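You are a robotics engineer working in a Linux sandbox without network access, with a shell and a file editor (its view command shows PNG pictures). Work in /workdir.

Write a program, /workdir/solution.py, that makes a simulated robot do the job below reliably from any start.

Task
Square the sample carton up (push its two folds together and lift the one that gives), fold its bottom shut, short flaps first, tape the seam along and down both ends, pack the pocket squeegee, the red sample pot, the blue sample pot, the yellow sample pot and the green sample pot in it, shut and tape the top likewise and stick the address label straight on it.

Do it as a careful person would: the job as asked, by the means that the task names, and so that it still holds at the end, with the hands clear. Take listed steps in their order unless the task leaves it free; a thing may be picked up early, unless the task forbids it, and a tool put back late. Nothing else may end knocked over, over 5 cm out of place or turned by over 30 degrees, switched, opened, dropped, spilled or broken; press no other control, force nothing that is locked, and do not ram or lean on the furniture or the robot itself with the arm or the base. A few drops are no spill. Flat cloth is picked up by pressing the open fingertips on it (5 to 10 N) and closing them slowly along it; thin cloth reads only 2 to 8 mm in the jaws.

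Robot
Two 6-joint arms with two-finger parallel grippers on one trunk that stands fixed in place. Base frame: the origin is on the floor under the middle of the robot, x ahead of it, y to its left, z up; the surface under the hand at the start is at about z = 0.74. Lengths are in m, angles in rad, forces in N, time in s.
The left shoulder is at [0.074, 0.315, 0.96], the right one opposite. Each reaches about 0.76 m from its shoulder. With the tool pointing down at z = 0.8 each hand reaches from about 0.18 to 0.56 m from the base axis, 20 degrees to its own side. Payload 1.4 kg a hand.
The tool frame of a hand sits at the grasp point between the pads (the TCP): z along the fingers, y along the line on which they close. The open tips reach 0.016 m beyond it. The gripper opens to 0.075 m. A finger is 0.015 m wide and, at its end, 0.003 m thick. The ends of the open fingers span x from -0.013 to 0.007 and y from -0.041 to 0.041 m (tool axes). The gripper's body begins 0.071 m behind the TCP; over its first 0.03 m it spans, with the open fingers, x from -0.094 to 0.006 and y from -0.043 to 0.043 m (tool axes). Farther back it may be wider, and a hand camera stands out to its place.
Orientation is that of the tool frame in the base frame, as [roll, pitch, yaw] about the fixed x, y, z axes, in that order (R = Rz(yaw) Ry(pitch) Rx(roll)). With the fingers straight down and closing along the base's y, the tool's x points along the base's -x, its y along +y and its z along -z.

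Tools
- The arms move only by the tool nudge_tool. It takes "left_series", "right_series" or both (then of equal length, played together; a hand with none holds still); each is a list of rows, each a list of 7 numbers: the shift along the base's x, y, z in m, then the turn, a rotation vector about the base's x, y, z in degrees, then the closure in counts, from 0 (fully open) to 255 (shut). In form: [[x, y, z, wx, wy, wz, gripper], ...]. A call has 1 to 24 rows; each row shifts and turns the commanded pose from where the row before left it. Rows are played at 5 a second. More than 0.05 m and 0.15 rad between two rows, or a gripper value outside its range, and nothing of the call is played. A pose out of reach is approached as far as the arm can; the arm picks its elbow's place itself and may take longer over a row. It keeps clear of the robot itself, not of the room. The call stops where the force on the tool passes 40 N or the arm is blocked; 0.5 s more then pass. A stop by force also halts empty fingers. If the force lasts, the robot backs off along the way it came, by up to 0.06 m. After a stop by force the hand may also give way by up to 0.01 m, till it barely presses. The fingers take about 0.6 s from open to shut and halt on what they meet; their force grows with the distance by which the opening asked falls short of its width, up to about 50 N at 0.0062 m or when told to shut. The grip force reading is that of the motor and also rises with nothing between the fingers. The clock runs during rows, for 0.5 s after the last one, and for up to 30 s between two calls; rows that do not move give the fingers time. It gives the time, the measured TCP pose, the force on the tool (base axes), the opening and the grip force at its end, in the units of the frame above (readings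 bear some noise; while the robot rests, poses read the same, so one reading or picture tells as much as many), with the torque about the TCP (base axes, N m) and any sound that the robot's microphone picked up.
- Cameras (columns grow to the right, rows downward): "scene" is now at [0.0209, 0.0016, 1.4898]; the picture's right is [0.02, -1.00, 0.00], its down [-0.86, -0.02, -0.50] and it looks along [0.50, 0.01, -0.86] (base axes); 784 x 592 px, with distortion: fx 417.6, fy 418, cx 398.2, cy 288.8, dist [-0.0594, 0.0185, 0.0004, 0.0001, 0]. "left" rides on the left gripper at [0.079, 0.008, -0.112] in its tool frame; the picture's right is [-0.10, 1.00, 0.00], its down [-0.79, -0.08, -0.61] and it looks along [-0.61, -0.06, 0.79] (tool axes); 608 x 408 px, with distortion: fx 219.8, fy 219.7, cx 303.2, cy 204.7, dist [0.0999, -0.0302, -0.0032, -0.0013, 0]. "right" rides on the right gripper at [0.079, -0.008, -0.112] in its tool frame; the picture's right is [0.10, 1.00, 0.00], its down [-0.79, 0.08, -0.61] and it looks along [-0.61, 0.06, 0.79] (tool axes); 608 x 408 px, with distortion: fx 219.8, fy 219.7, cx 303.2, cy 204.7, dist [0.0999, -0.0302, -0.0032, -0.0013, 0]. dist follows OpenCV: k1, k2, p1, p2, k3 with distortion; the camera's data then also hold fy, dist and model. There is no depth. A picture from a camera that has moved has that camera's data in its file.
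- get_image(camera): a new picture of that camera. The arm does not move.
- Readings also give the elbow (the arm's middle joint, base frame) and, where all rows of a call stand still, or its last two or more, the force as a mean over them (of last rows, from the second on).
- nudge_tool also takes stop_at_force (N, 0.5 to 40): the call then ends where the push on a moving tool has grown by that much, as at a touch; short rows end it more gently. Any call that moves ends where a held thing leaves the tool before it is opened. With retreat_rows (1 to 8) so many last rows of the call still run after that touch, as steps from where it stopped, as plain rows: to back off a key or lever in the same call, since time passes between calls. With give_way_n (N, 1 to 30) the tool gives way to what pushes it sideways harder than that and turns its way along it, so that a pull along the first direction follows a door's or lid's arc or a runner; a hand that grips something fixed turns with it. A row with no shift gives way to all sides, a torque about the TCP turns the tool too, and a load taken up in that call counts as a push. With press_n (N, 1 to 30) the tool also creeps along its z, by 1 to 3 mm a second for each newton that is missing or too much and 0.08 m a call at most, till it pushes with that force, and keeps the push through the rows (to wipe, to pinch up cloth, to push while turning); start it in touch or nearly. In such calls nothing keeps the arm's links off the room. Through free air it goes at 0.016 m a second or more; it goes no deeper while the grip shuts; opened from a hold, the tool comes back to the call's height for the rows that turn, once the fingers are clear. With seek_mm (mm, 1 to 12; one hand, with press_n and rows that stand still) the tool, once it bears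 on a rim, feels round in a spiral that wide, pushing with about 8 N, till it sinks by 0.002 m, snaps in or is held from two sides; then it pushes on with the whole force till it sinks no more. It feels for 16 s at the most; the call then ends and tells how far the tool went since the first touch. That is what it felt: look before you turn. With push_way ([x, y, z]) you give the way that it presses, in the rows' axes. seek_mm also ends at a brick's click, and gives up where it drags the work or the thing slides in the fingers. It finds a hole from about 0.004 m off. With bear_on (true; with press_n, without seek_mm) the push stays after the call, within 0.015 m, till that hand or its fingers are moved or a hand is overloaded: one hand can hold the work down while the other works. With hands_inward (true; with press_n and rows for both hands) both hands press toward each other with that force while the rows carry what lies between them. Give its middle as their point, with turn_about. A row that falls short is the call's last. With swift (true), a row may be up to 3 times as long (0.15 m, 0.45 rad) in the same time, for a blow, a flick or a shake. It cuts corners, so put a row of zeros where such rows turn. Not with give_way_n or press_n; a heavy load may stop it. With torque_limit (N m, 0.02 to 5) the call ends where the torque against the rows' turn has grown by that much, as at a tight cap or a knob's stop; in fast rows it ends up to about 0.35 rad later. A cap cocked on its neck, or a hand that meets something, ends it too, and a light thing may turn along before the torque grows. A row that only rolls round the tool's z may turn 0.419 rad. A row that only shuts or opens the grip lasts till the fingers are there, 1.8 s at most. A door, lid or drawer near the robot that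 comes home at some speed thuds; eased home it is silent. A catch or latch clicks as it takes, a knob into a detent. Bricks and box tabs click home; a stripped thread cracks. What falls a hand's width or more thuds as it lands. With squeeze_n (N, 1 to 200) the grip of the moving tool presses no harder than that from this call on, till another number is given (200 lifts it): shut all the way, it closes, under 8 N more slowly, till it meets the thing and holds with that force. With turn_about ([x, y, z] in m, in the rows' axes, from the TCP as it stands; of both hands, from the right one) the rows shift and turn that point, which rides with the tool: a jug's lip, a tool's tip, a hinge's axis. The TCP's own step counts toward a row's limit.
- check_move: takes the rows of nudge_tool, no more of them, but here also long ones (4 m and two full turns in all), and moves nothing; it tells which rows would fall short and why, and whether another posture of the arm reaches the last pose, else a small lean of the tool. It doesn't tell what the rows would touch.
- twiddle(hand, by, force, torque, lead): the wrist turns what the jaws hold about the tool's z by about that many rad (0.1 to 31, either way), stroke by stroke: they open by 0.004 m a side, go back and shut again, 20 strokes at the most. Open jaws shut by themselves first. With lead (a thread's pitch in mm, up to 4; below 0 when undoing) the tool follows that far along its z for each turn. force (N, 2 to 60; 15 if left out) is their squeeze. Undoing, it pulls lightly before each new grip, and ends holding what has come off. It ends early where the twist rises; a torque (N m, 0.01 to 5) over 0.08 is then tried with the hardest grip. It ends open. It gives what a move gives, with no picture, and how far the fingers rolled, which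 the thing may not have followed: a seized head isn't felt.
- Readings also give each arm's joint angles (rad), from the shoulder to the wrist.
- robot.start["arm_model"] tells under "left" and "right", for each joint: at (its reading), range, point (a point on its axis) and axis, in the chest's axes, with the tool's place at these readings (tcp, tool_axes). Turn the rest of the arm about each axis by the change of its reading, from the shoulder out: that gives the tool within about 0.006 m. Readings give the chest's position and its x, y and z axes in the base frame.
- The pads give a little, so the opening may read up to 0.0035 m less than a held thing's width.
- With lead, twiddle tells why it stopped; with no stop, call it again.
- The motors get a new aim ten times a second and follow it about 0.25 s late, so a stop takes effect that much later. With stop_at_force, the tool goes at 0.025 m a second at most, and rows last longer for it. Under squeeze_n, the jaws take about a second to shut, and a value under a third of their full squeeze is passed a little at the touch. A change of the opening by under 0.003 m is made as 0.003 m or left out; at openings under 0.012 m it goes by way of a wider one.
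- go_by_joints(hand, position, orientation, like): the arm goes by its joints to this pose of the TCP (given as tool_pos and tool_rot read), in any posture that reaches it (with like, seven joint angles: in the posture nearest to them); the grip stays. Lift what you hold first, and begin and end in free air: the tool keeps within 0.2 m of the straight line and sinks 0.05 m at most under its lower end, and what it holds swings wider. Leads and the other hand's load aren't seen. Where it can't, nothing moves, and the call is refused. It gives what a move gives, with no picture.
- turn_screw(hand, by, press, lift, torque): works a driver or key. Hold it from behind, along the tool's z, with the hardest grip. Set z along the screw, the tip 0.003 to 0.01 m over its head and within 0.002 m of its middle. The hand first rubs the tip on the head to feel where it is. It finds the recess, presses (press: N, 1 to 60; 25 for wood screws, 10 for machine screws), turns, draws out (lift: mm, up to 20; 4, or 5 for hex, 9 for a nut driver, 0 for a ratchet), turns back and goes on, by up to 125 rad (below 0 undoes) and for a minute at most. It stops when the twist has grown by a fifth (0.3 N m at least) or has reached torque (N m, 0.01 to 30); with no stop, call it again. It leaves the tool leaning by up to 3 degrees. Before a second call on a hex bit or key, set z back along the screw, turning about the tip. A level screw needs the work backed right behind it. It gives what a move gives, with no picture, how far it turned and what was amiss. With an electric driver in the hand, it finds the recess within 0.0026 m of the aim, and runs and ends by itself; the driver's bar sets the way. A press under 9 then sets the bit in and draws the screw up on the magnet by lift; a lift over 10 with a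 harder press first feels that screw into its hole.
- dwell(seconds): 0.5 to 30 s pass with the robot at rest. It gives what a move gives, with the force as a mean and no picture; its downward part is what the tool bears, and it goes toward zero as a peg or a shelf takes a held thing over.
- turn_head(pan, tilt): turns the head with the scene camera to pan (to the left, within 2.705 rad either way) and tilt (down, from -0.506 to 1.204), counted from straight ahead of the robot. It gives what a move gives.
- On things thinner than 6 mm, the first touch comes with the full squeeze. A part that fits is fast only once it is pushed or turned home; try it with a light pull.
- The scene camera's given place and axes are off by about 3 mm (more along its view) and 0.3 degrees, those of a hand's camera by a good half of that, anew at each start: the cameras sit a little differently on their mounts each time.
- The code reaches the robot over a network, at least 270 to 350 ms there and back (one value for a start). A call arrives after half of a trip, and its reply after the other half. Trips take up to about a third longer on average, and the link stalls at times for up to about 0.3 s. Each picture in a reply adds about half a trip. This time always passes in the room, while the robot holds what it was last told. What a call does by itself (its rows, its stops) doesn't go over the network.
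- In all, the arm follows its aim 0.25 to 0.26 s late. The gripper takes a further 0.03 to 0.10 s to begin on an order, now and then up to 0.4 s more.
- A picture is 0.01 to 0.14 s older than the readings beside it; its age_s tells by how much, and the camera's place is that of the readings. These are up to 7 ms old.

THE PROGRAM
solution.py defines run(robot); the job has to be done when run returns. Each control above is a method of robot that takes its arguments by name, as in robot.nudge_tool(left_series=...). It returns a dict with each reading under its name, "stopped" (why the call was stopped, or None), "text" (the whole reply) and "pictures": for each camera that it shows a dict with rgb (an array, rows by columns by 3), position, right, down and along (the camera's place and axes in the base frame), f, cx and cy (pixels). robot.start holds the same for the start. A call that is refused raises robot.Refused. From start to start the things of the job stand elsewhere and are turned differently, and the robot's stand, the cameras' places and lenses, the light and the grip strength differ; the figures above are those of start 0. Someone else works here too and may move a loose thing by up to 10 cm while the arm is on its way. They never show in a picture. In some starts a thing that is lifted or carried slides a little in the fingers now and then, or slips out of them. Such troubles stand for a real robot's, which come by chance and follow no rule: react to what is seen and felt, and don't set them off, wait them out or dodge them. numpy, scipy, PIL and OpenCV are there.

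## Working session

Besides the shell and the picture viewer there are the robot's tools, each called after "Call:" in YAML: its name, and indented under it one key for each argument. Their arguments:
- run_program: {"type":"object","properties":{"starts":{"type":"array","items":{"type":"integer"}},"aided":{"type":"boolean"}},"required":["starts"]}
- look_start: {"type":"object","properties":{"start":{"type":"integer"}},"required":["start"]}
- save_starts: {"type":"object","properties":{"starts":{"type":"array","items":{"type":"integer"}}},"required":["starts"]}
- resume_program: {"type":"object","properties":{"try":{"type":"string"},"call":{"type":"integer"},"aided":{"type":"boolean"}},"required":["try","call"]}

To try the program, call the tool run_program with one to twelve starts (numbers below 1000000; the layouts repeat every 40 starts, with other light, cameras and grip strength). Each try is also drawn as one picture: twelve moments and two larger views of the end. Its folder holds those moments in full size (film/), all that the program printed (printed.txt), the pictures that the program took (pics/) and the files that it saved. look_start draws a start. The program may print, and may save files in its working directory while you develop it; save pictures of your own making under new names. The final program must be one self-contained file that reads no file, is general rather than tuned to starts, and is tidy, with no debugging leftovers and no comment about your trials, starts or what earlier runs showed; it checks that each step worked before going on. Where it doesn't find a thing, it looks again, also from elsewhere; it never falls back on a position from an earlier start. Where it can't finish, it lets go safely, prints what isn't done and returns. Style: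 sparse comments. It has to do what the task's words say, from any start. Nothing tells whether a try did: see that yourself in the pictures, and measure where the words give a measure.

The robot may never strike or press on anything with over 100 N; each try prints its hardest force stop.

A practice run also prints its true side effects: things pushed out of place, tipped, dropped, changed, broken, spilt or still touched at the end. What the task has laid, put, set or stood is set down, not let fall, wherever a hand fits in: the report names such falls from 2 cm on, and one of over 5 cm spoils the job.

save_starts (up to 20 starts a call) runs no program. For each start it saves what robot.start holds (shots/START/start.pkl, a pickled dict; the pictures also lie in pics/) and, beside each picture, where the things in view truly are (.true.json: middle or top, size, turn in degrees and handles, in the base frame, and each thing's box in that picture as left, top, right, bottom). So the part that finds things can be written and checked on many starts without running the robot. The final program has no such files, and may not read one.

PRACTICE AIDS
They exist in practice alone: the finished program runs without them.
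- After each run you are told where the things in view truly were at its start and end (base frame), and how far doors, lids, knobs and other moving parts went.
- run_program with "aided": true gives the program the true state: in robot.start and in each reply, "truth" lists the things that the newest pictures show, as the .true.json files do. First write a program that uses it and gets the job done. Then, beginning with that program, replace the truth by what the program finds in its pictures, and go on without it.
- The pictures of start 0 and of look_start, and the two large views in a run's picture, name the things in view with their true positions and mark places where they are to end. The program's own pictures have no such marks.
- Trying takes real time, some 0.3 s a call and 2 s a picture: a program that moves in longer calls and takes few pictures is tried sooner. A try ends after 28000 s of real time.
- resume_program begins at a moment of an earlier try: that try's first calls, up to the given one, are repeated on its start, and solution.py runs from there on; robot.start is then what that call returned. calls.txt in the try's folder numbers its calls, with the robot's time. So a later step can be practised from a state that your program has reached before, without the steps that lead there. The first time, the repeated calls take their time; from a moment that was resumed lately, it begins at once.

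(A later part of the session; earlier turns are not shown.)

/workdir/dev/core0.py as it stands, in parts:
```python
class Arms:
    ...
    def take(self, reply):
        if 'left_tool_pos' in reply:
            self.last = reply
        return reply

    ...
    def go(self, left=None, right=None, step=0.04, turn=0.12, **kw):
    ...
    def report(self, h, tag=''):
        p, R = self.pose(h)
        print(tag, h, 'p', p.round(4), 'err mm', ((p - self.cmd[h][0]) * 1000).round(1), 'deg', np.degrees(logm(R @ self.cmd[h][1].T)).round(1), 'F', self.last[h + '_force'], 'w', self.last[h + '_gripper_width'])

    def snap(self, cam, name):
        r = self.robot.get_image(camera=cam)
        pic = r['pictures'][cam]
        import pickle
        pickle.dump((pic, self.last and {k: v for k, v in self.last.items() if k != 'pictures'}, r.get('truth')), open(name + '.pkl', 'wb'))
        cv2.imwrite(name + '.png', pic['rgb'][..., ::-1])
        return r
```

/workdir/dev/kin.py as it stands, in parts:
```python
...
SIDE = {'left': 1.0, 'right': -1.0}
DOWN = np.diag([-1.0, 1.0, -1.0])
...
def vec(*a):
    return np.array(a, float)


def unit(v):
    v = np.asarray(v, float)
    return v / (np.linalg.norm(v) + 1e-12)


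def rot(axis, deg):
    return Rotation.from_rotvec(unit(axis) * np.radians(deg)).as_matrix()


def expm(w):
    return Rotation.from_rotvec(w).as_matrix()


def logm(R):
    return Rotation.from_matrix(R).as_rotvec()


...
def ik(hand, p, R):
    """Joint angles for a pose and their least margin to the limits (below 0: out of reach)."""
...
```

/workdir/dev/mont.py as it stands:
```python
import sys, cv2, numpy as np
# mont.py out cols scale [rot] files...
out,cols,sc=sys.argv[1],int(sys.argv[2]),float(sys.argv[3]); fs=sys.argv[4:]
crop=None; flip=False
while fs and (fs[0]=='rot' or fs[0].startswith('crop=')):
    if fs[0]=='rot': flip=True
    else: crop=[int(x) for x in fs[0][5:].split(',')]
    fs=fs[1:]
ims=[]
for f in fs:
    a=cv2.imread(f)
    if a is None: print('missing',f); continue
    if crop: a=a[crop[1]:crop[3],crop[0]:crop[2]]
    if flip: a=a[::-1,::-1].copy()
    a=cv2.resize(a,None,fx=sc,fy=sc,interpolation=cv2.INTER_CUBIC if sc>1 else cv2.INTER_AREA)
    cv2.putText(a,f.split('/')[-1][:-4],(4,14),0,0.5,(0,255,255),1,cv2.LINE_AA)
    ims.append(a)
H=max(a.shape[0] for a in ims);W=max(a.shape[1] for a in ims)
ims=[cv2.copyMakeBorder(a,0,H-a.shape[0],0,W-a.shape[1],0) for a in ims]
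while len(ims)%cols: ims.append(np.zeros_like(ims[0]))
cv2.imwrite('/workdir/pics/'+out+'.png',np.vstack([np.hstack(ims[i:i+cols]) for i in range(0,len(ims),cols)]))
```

View /workdir/pics/a.png

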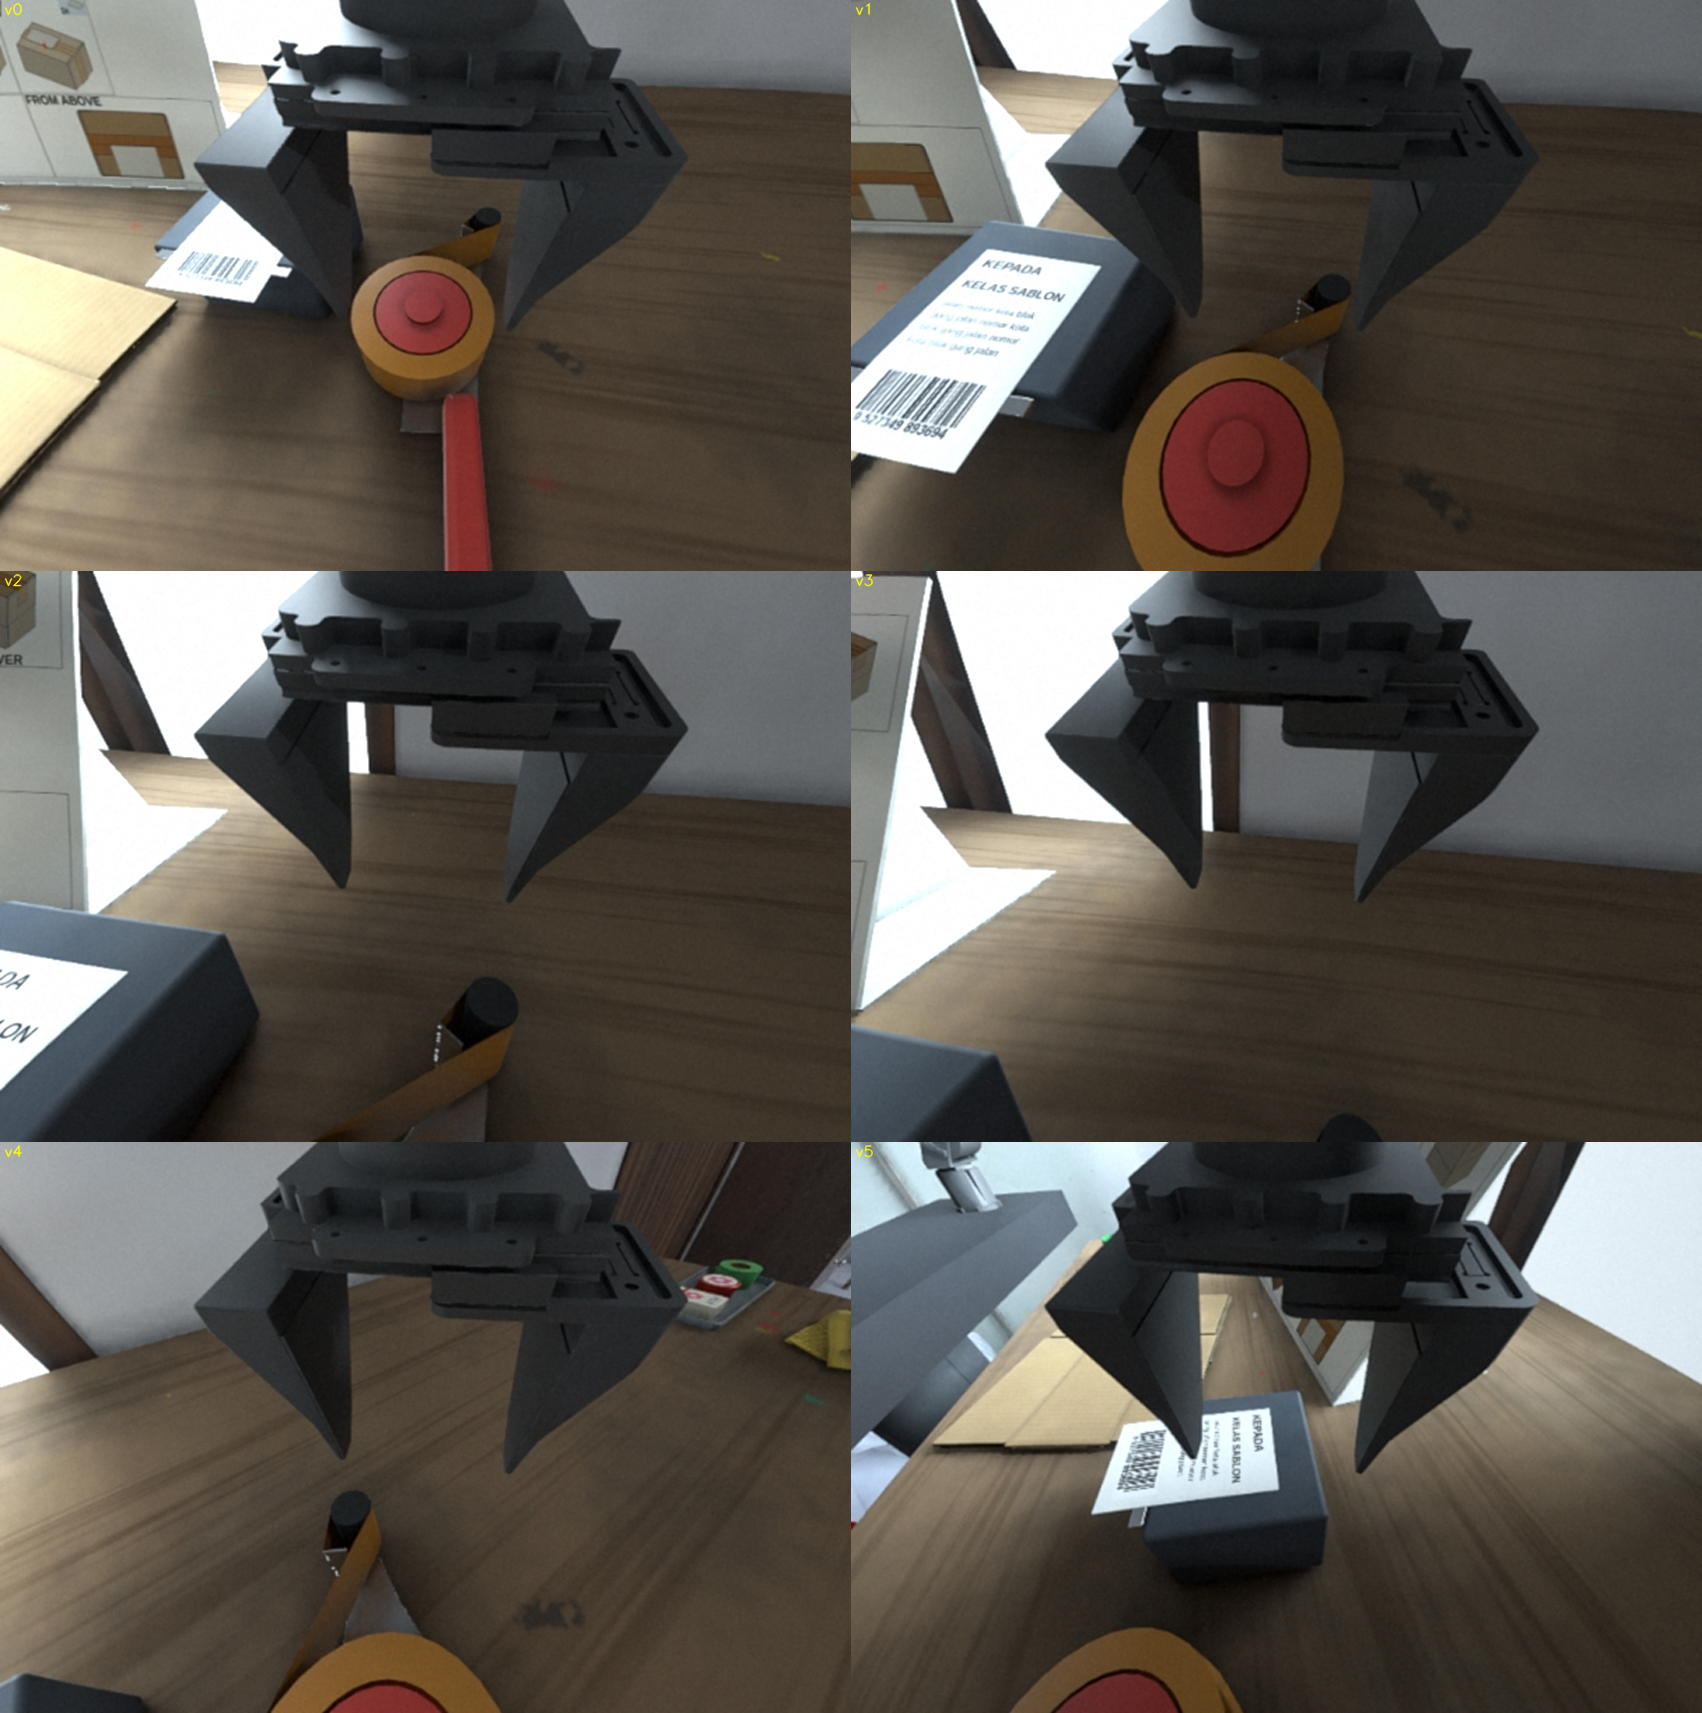

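View /workdir/pics/b.png

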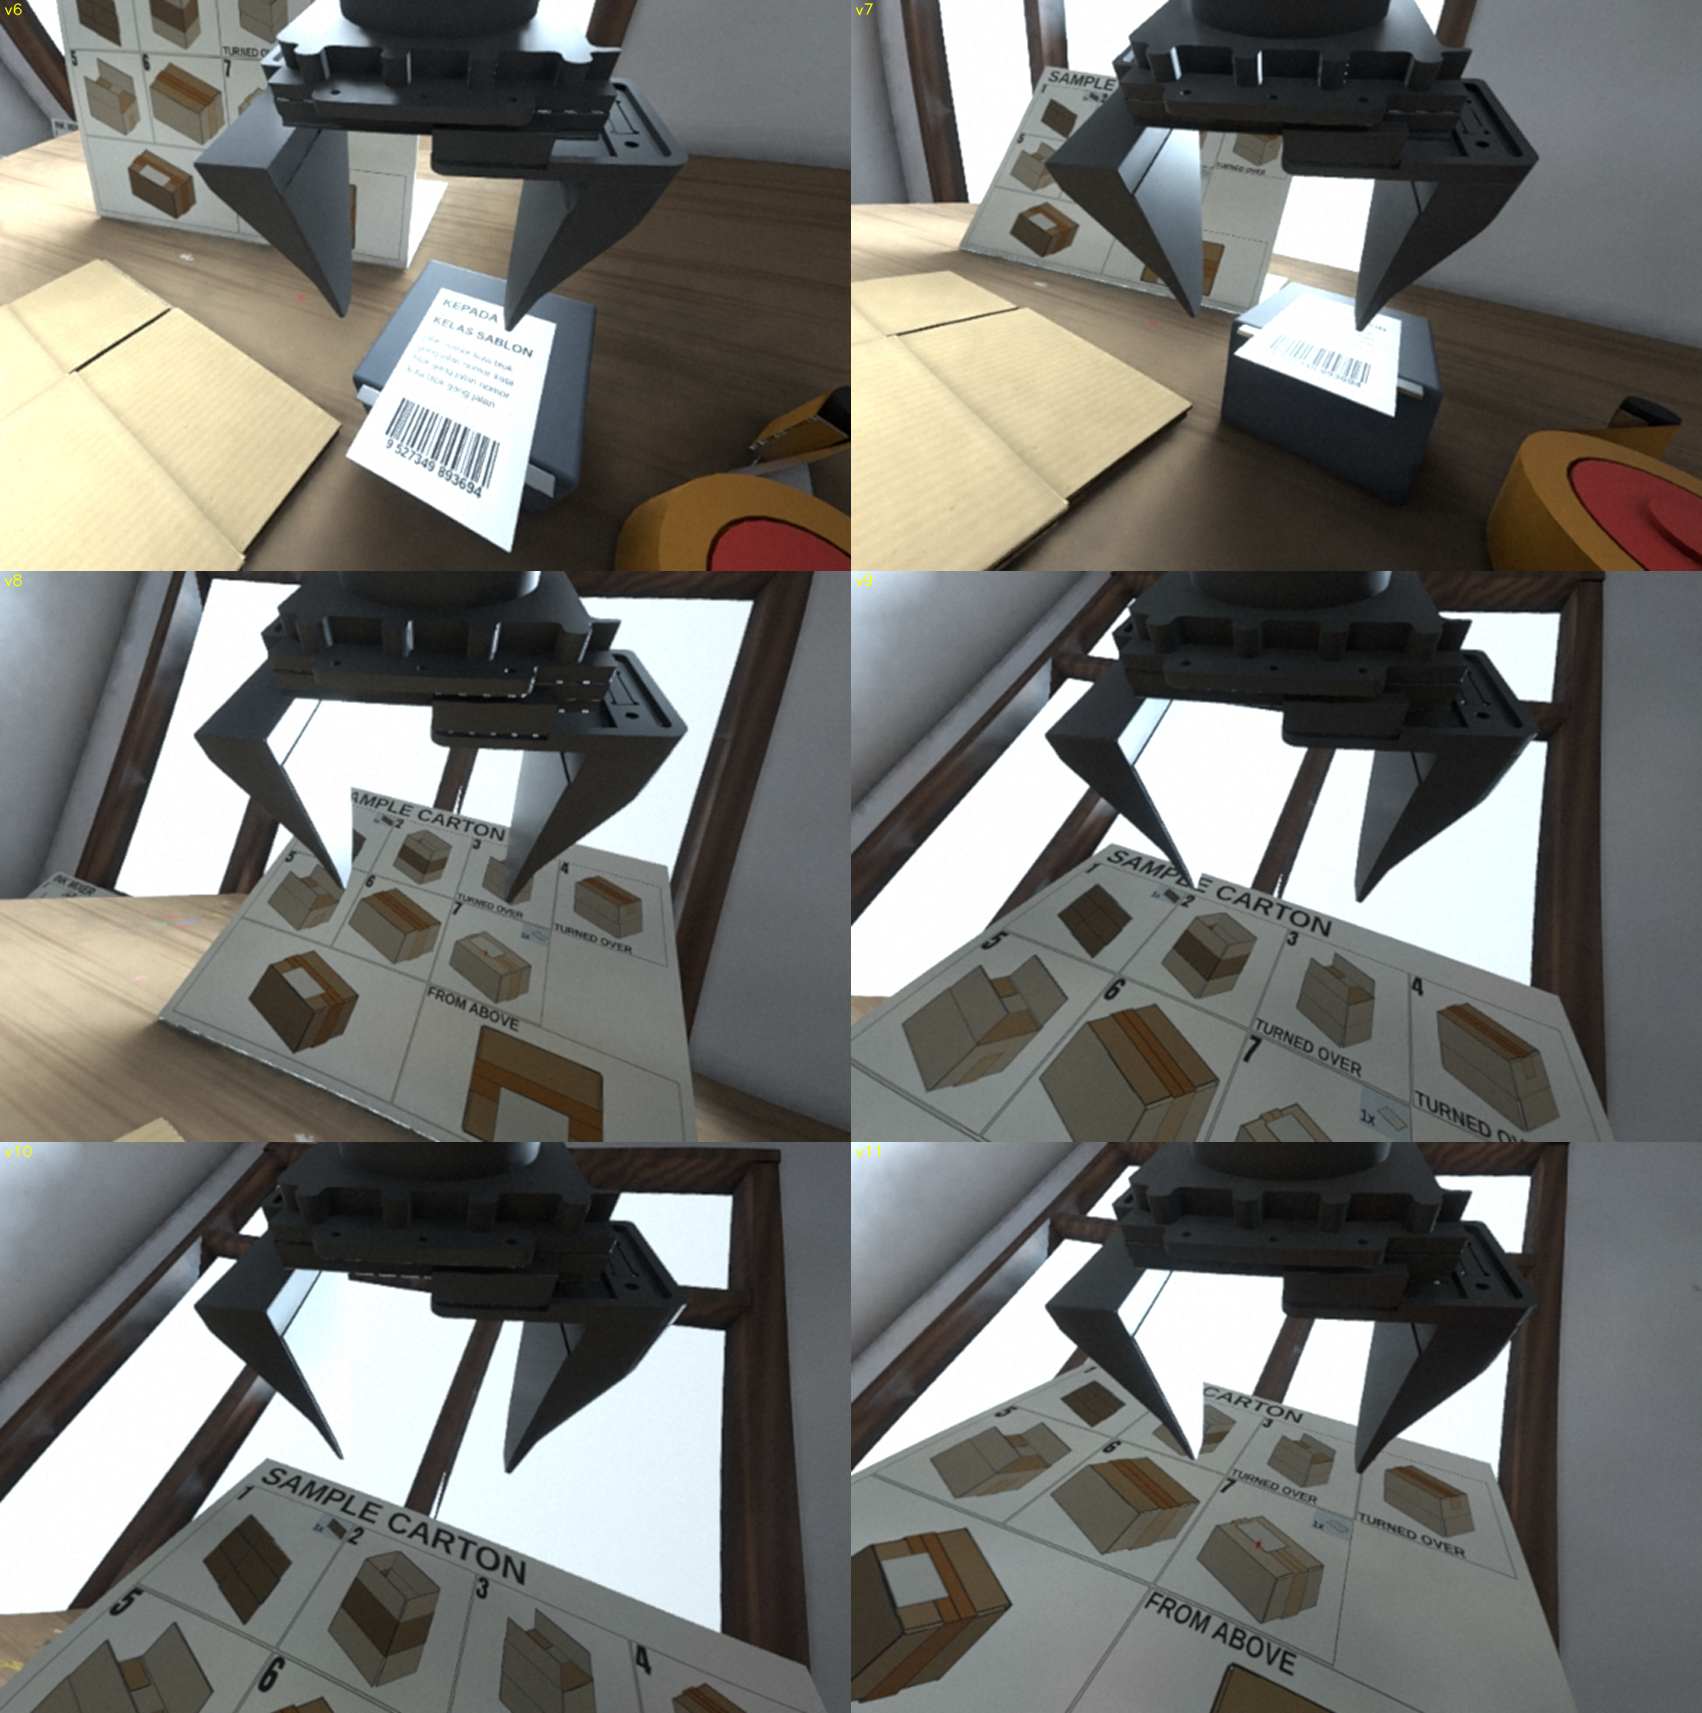

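```bash
cd /workdir/dev; cat > cam.py <<'E'


class View:
    """A picture with its camera. R's columns are the picture's right, down and along."""

    def __init__(self, pic):
        self.rgb = np.ascontiguousarray(pic['rgb'])
        self.p = np.array(pic['position'], float)
        u, _, vt = np.linalg.svd(np.column_stack([pic['right'], pic['down'], pic['along']]))
        self.R = u @ vt
        self.K = np.array([[pic['f'], 0, pic['cx']], [0, pic.get('fy', pic['f']), pic['cy']], [0, 0, 1.0]])
        self.dist = np.array(pic.get('dist', np.zeros(5)), float)
        self.h, self.w = self.rgb.shape[:2]

    def project(self, pts):
        c = (np.asarray(pts, float) - self.p) @ self.R
        depth = np.maximum(c[..., 2], 1e-3)
        x, y = c[..., 0] / depth, c[..., 1] / depth
        k1, k2, p1, p2, k3 = self.dist
        r2 = np.minimum(x * x + y * y, 3.0)
        s = 1 + r2 * (k1 + r2 * (k2 + r2 * k3))
        u = x * s + 2 * p1 * x * y + p2 * (r2 + 2 * x * x)
        v = y * s + p1 * (r2 + 2 * y * y) + 2 * p2 * x * y
        return np.stack([self.K[0, 0] * u + self.K[0, 2], self.K[1, 1] * v + self.K[1, 2]], -1)

    def rays(self, px):
        px = np.asarray(px, float)
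        n = cv2.undistortPointsIter(px.reshape(-1, 1, 2), self.K, self.dist, None, None, (3, 30, 1e-6)).reshape(-1, 2)
        return (np.c_[n, np.ones(len(n))] @ self.R.T).reshape(px.shape[:-1] + (3,))

    def on_plane(self, px, z):
        d = self.rays(px)
        return self.p + d * ((z - self.p[2]) / d[..., 2:3])

    def sample(self, pts, img=None):
        px = self.project(pts).astype(np.float32)
        return cv2.remap(self.rgb if img is None else img, px[..., 0], px[..., 1], cv2.INTER_LINEAR)
E
cat > dv.py <<'E'
import os, pickle, json, sys
exec(open('/workdir/dev/kin.py').read()); exec(open('/workdir/dev/cam.py').read())
np.set_printoptions(precision=4,suppress=True,linewidth=160)
def load(path):
    pic,last,truth=pickle.load(open(path,'rb'))
    return View(pic),last,{t['name']:t for t in (truth or [])}
def ortho(v,o,ex,ey,ur,vr,res=0.0005,grid=0.01,gain=1.0):
    us=np.arange(ur[0],ur[1],res); vs=np.arange(vr[1],vr[0],-res)
    P=o+us[None,:,None]*ex+vs[:,None,None]*ey
    px=v.project(P).astype(np.float32)
    im=cv2.remap(v.rgb,px[...,0],px[...,1],cv2.INTER_CUBIC)[...,::-1]
    im=np.clip(im*gain,0,255).astype(np.uint8).copy()
    if grid:
        for u in np.arange(np.ceil(ur[0]/grid)*grid,ur[1],grid):
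            for w in np.arange(np.ceil(vr[0]/grid)*grid,vr[1],grid):
                c=(int(round((u-ur[0])/res)),int(round((vr[1]-w)/res)))
                big=abs(u/grid/5-round(u/grid/5))<.01 and abs(w/grid/5-round(w/grid/5))<.01
                cv2.circle(im,c,2 if big else 0,(255,255,0),-1)
                if big: cv2.putText(im,f'{u*1000:.0f},{w*1000:.0f}',(c[0]+3,c[1]-3),0,0.33,(255,255,0),1,cv2.LINE_AA)
    return im
E
python3 - <<'E'
from dv import *
v,l,T=load('../runs/004_start2/s0.pkl')
c=T['sample carton']; y=np.radians(c['yaw']); ex=vec(np.cos(y),np.sin(y),0); ey=np.cross(Z,ex)
a=ortho(v,vec(*c['centre'][:2],0.752),ex,ey,(-0.14,0.29),(-0.15,0.15),0.0005)
v,l,T=load('../runs/004_start2/s1.pkl')
c=T['red tape gun']; y=np.radians(c['yaw']); ex=vec(np.cos(y),np.sin(y),0); ey=np.cross(Z,ex)
b=ortho(v,vec(*c['centre'][:2],0.795),ex,ey,(-0.2,0.23),(-0.1,0.1),0.0005,gain=1.6)
cv2.imwrite('../pics/a.png',np.vstack([a[:,:858],b[:,:858]]))
E
cd ../runs/004_start2;  python3 ../../dev/mont.py b 2 1 s0.png s1.png; python3 - <<'E'
import cv2,numpy as np
o=[]
for f,(x,y) in (('v2.png',(340,330)),('v4.png',(250,290)),('v1.png',(330,230)),('v6.png',(560,310))):
    a=cv2.imread(f)[::-1,::-1]; x=min(x,608-60)
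    a=a[y-60:y+60,x-60:x+60]
    a=(255*(a/255.)**0.5).astype(np.uint8)
    o.append(cv2.resize(a,(400,400),interpolation=cv2.INTER_CUBIC))
cv2.imwrite('/workdir/pics/c.png',np.hstack(o))
E
```

```text
(no output)
```

View /workdir/pics/a.png

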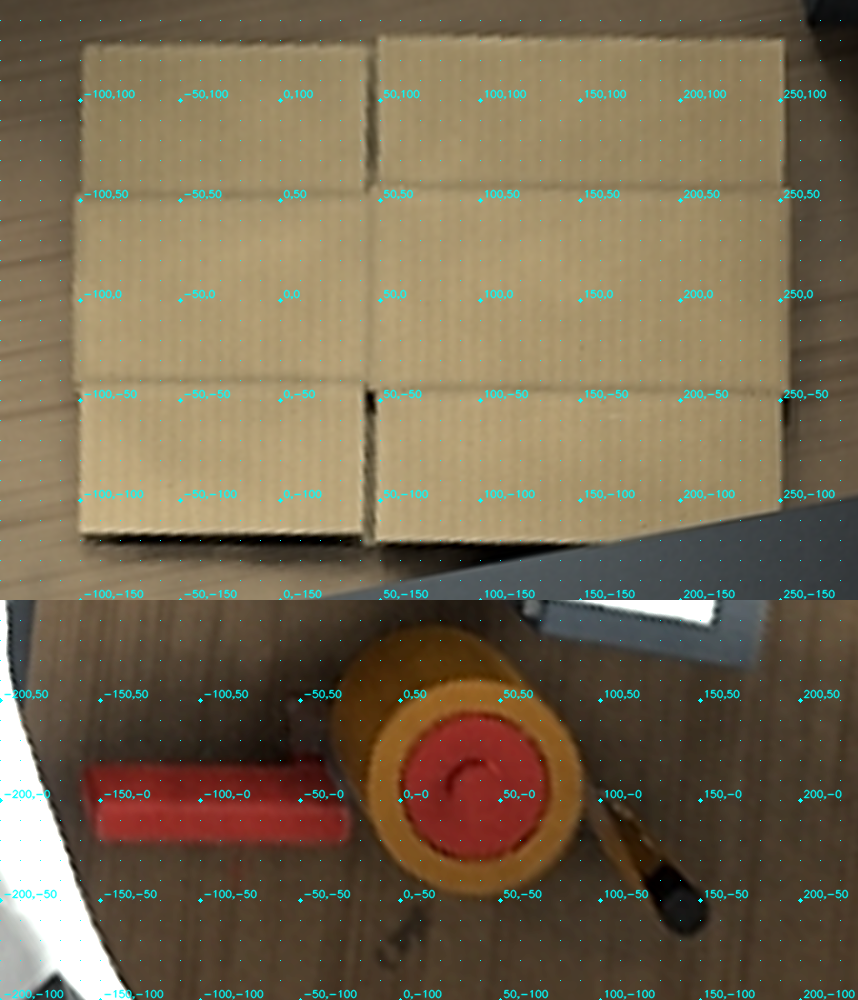

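View /workdir/pics/b.png

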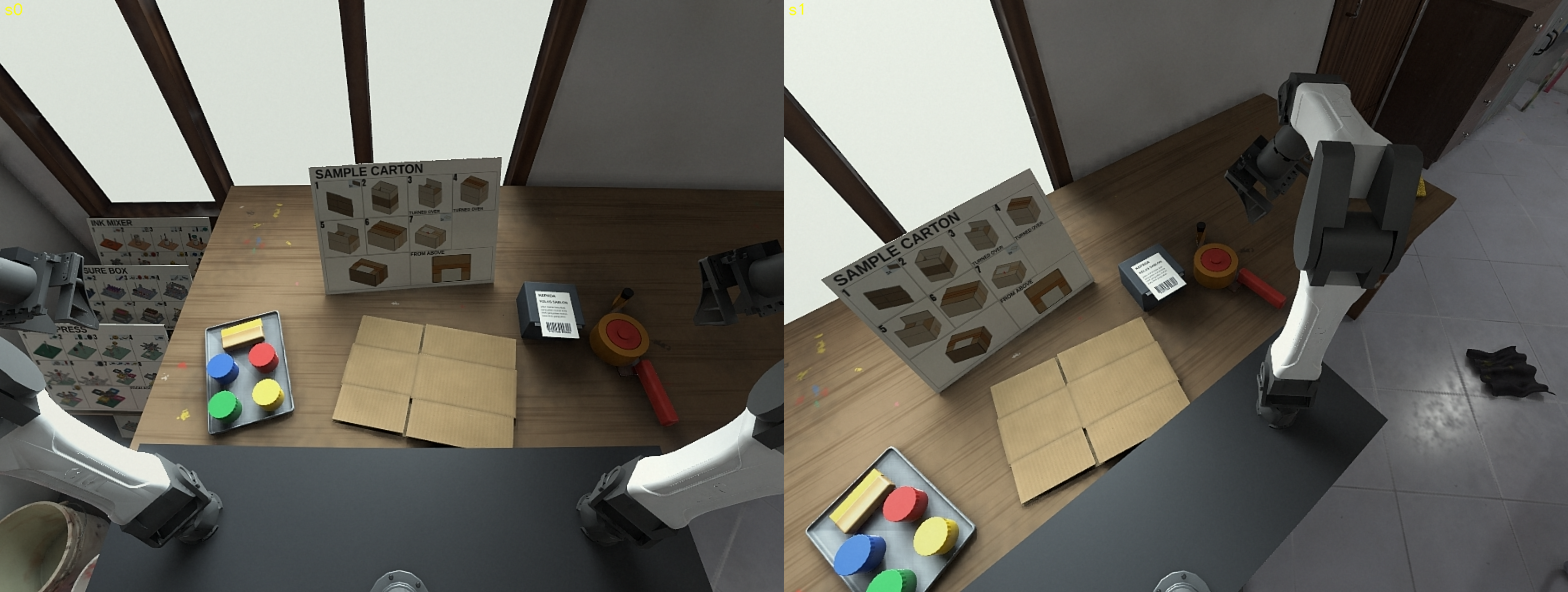

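View /workdir/pics/c.png

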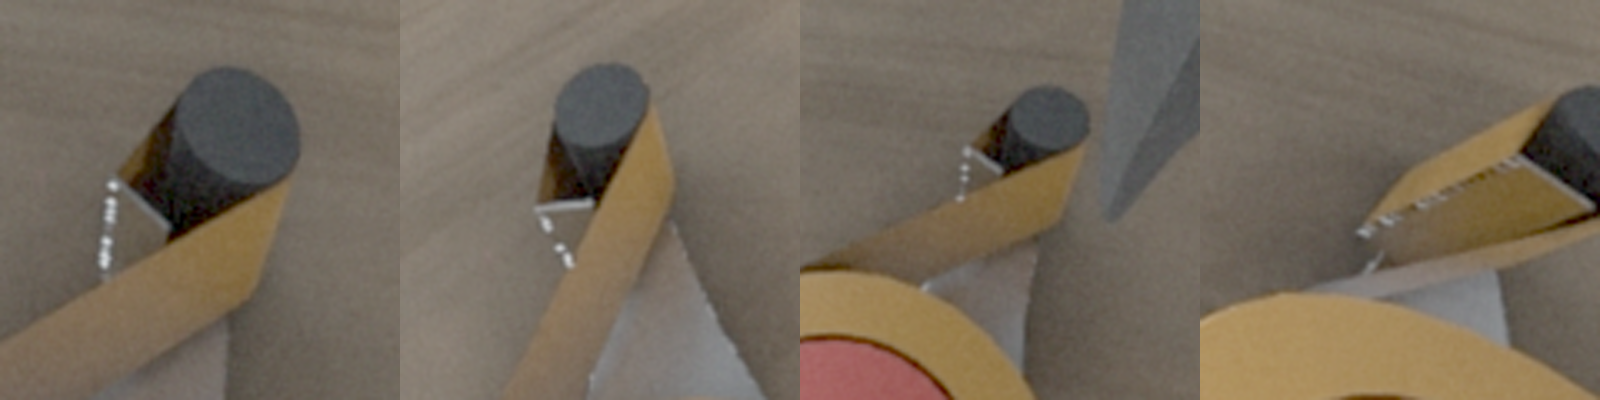

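```bash
cd /workdir/dev; cat > e2.py <<'E'


def run(robot):
    a = Arms(robot)
    park = {h: (vec(0.3, 0.5 * SIDE[h], 0.98), rot(Y, -20) @ DOWN) for h in SIDE}
    a.go(**park)
    a.take(robot.turn_head(pan=0.0, tilt=1.0))
    T = {t['name']: t for t in a.snap('scene', 's0')['truth']}
    c = T['sample carton']
    y = np.radians(c['yaw'])
    mid = vec(*c['centre'][:2], 0.75) + 0.075 * vec(np.cos(y), np.sin(y), 0)
    rng = np.random.default_rng(1)
    for h in SIDE:
        s = SIDE[h]
        k = 0
        while k < 16:
            az = -s * rng.uniform(-20, 110)
            R = rot(Z, az) @ rot(X, rng.uniform(-35, 35)) @ rot(Y, rng.uniform(-45, 25)) @ DOWN
            p = vec(rng.uniform(0.25, 0.5), mid[1] + s * rng.uniform(-0.08, 0.25), rng.uniform(0.86, 1.02))
            if p[0] > mid[0] + 0.05: continue
            q, m = ik(h, p, R)
            cp = p + R @ vec(0.079, 0, -0.112)
            d = R.T @ unit(mid - cp)
            if m < 0.15 or d @ unit(vec(-0.25, 0, 1)) < 0.95 or cp[2] < 0.96: continue
            p0, R0 = a.cmd[h]
            if min(ik(h, p0 + t * (p - p0), expm(t * logm(R @ R0.T)) @ R0)[1] for t in np.linspace(0, 1, 12)) < 0.08 and k: continue
            a.go(**{h: (p, R)})
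            a.report(h, k)
            a.snap(h, f'{h}{k}')
            k += 1
        a.go(**{h: park[h]})
E
cat kin.py core0.py e2.py > ../solution.py
```

```text
(no output)
```

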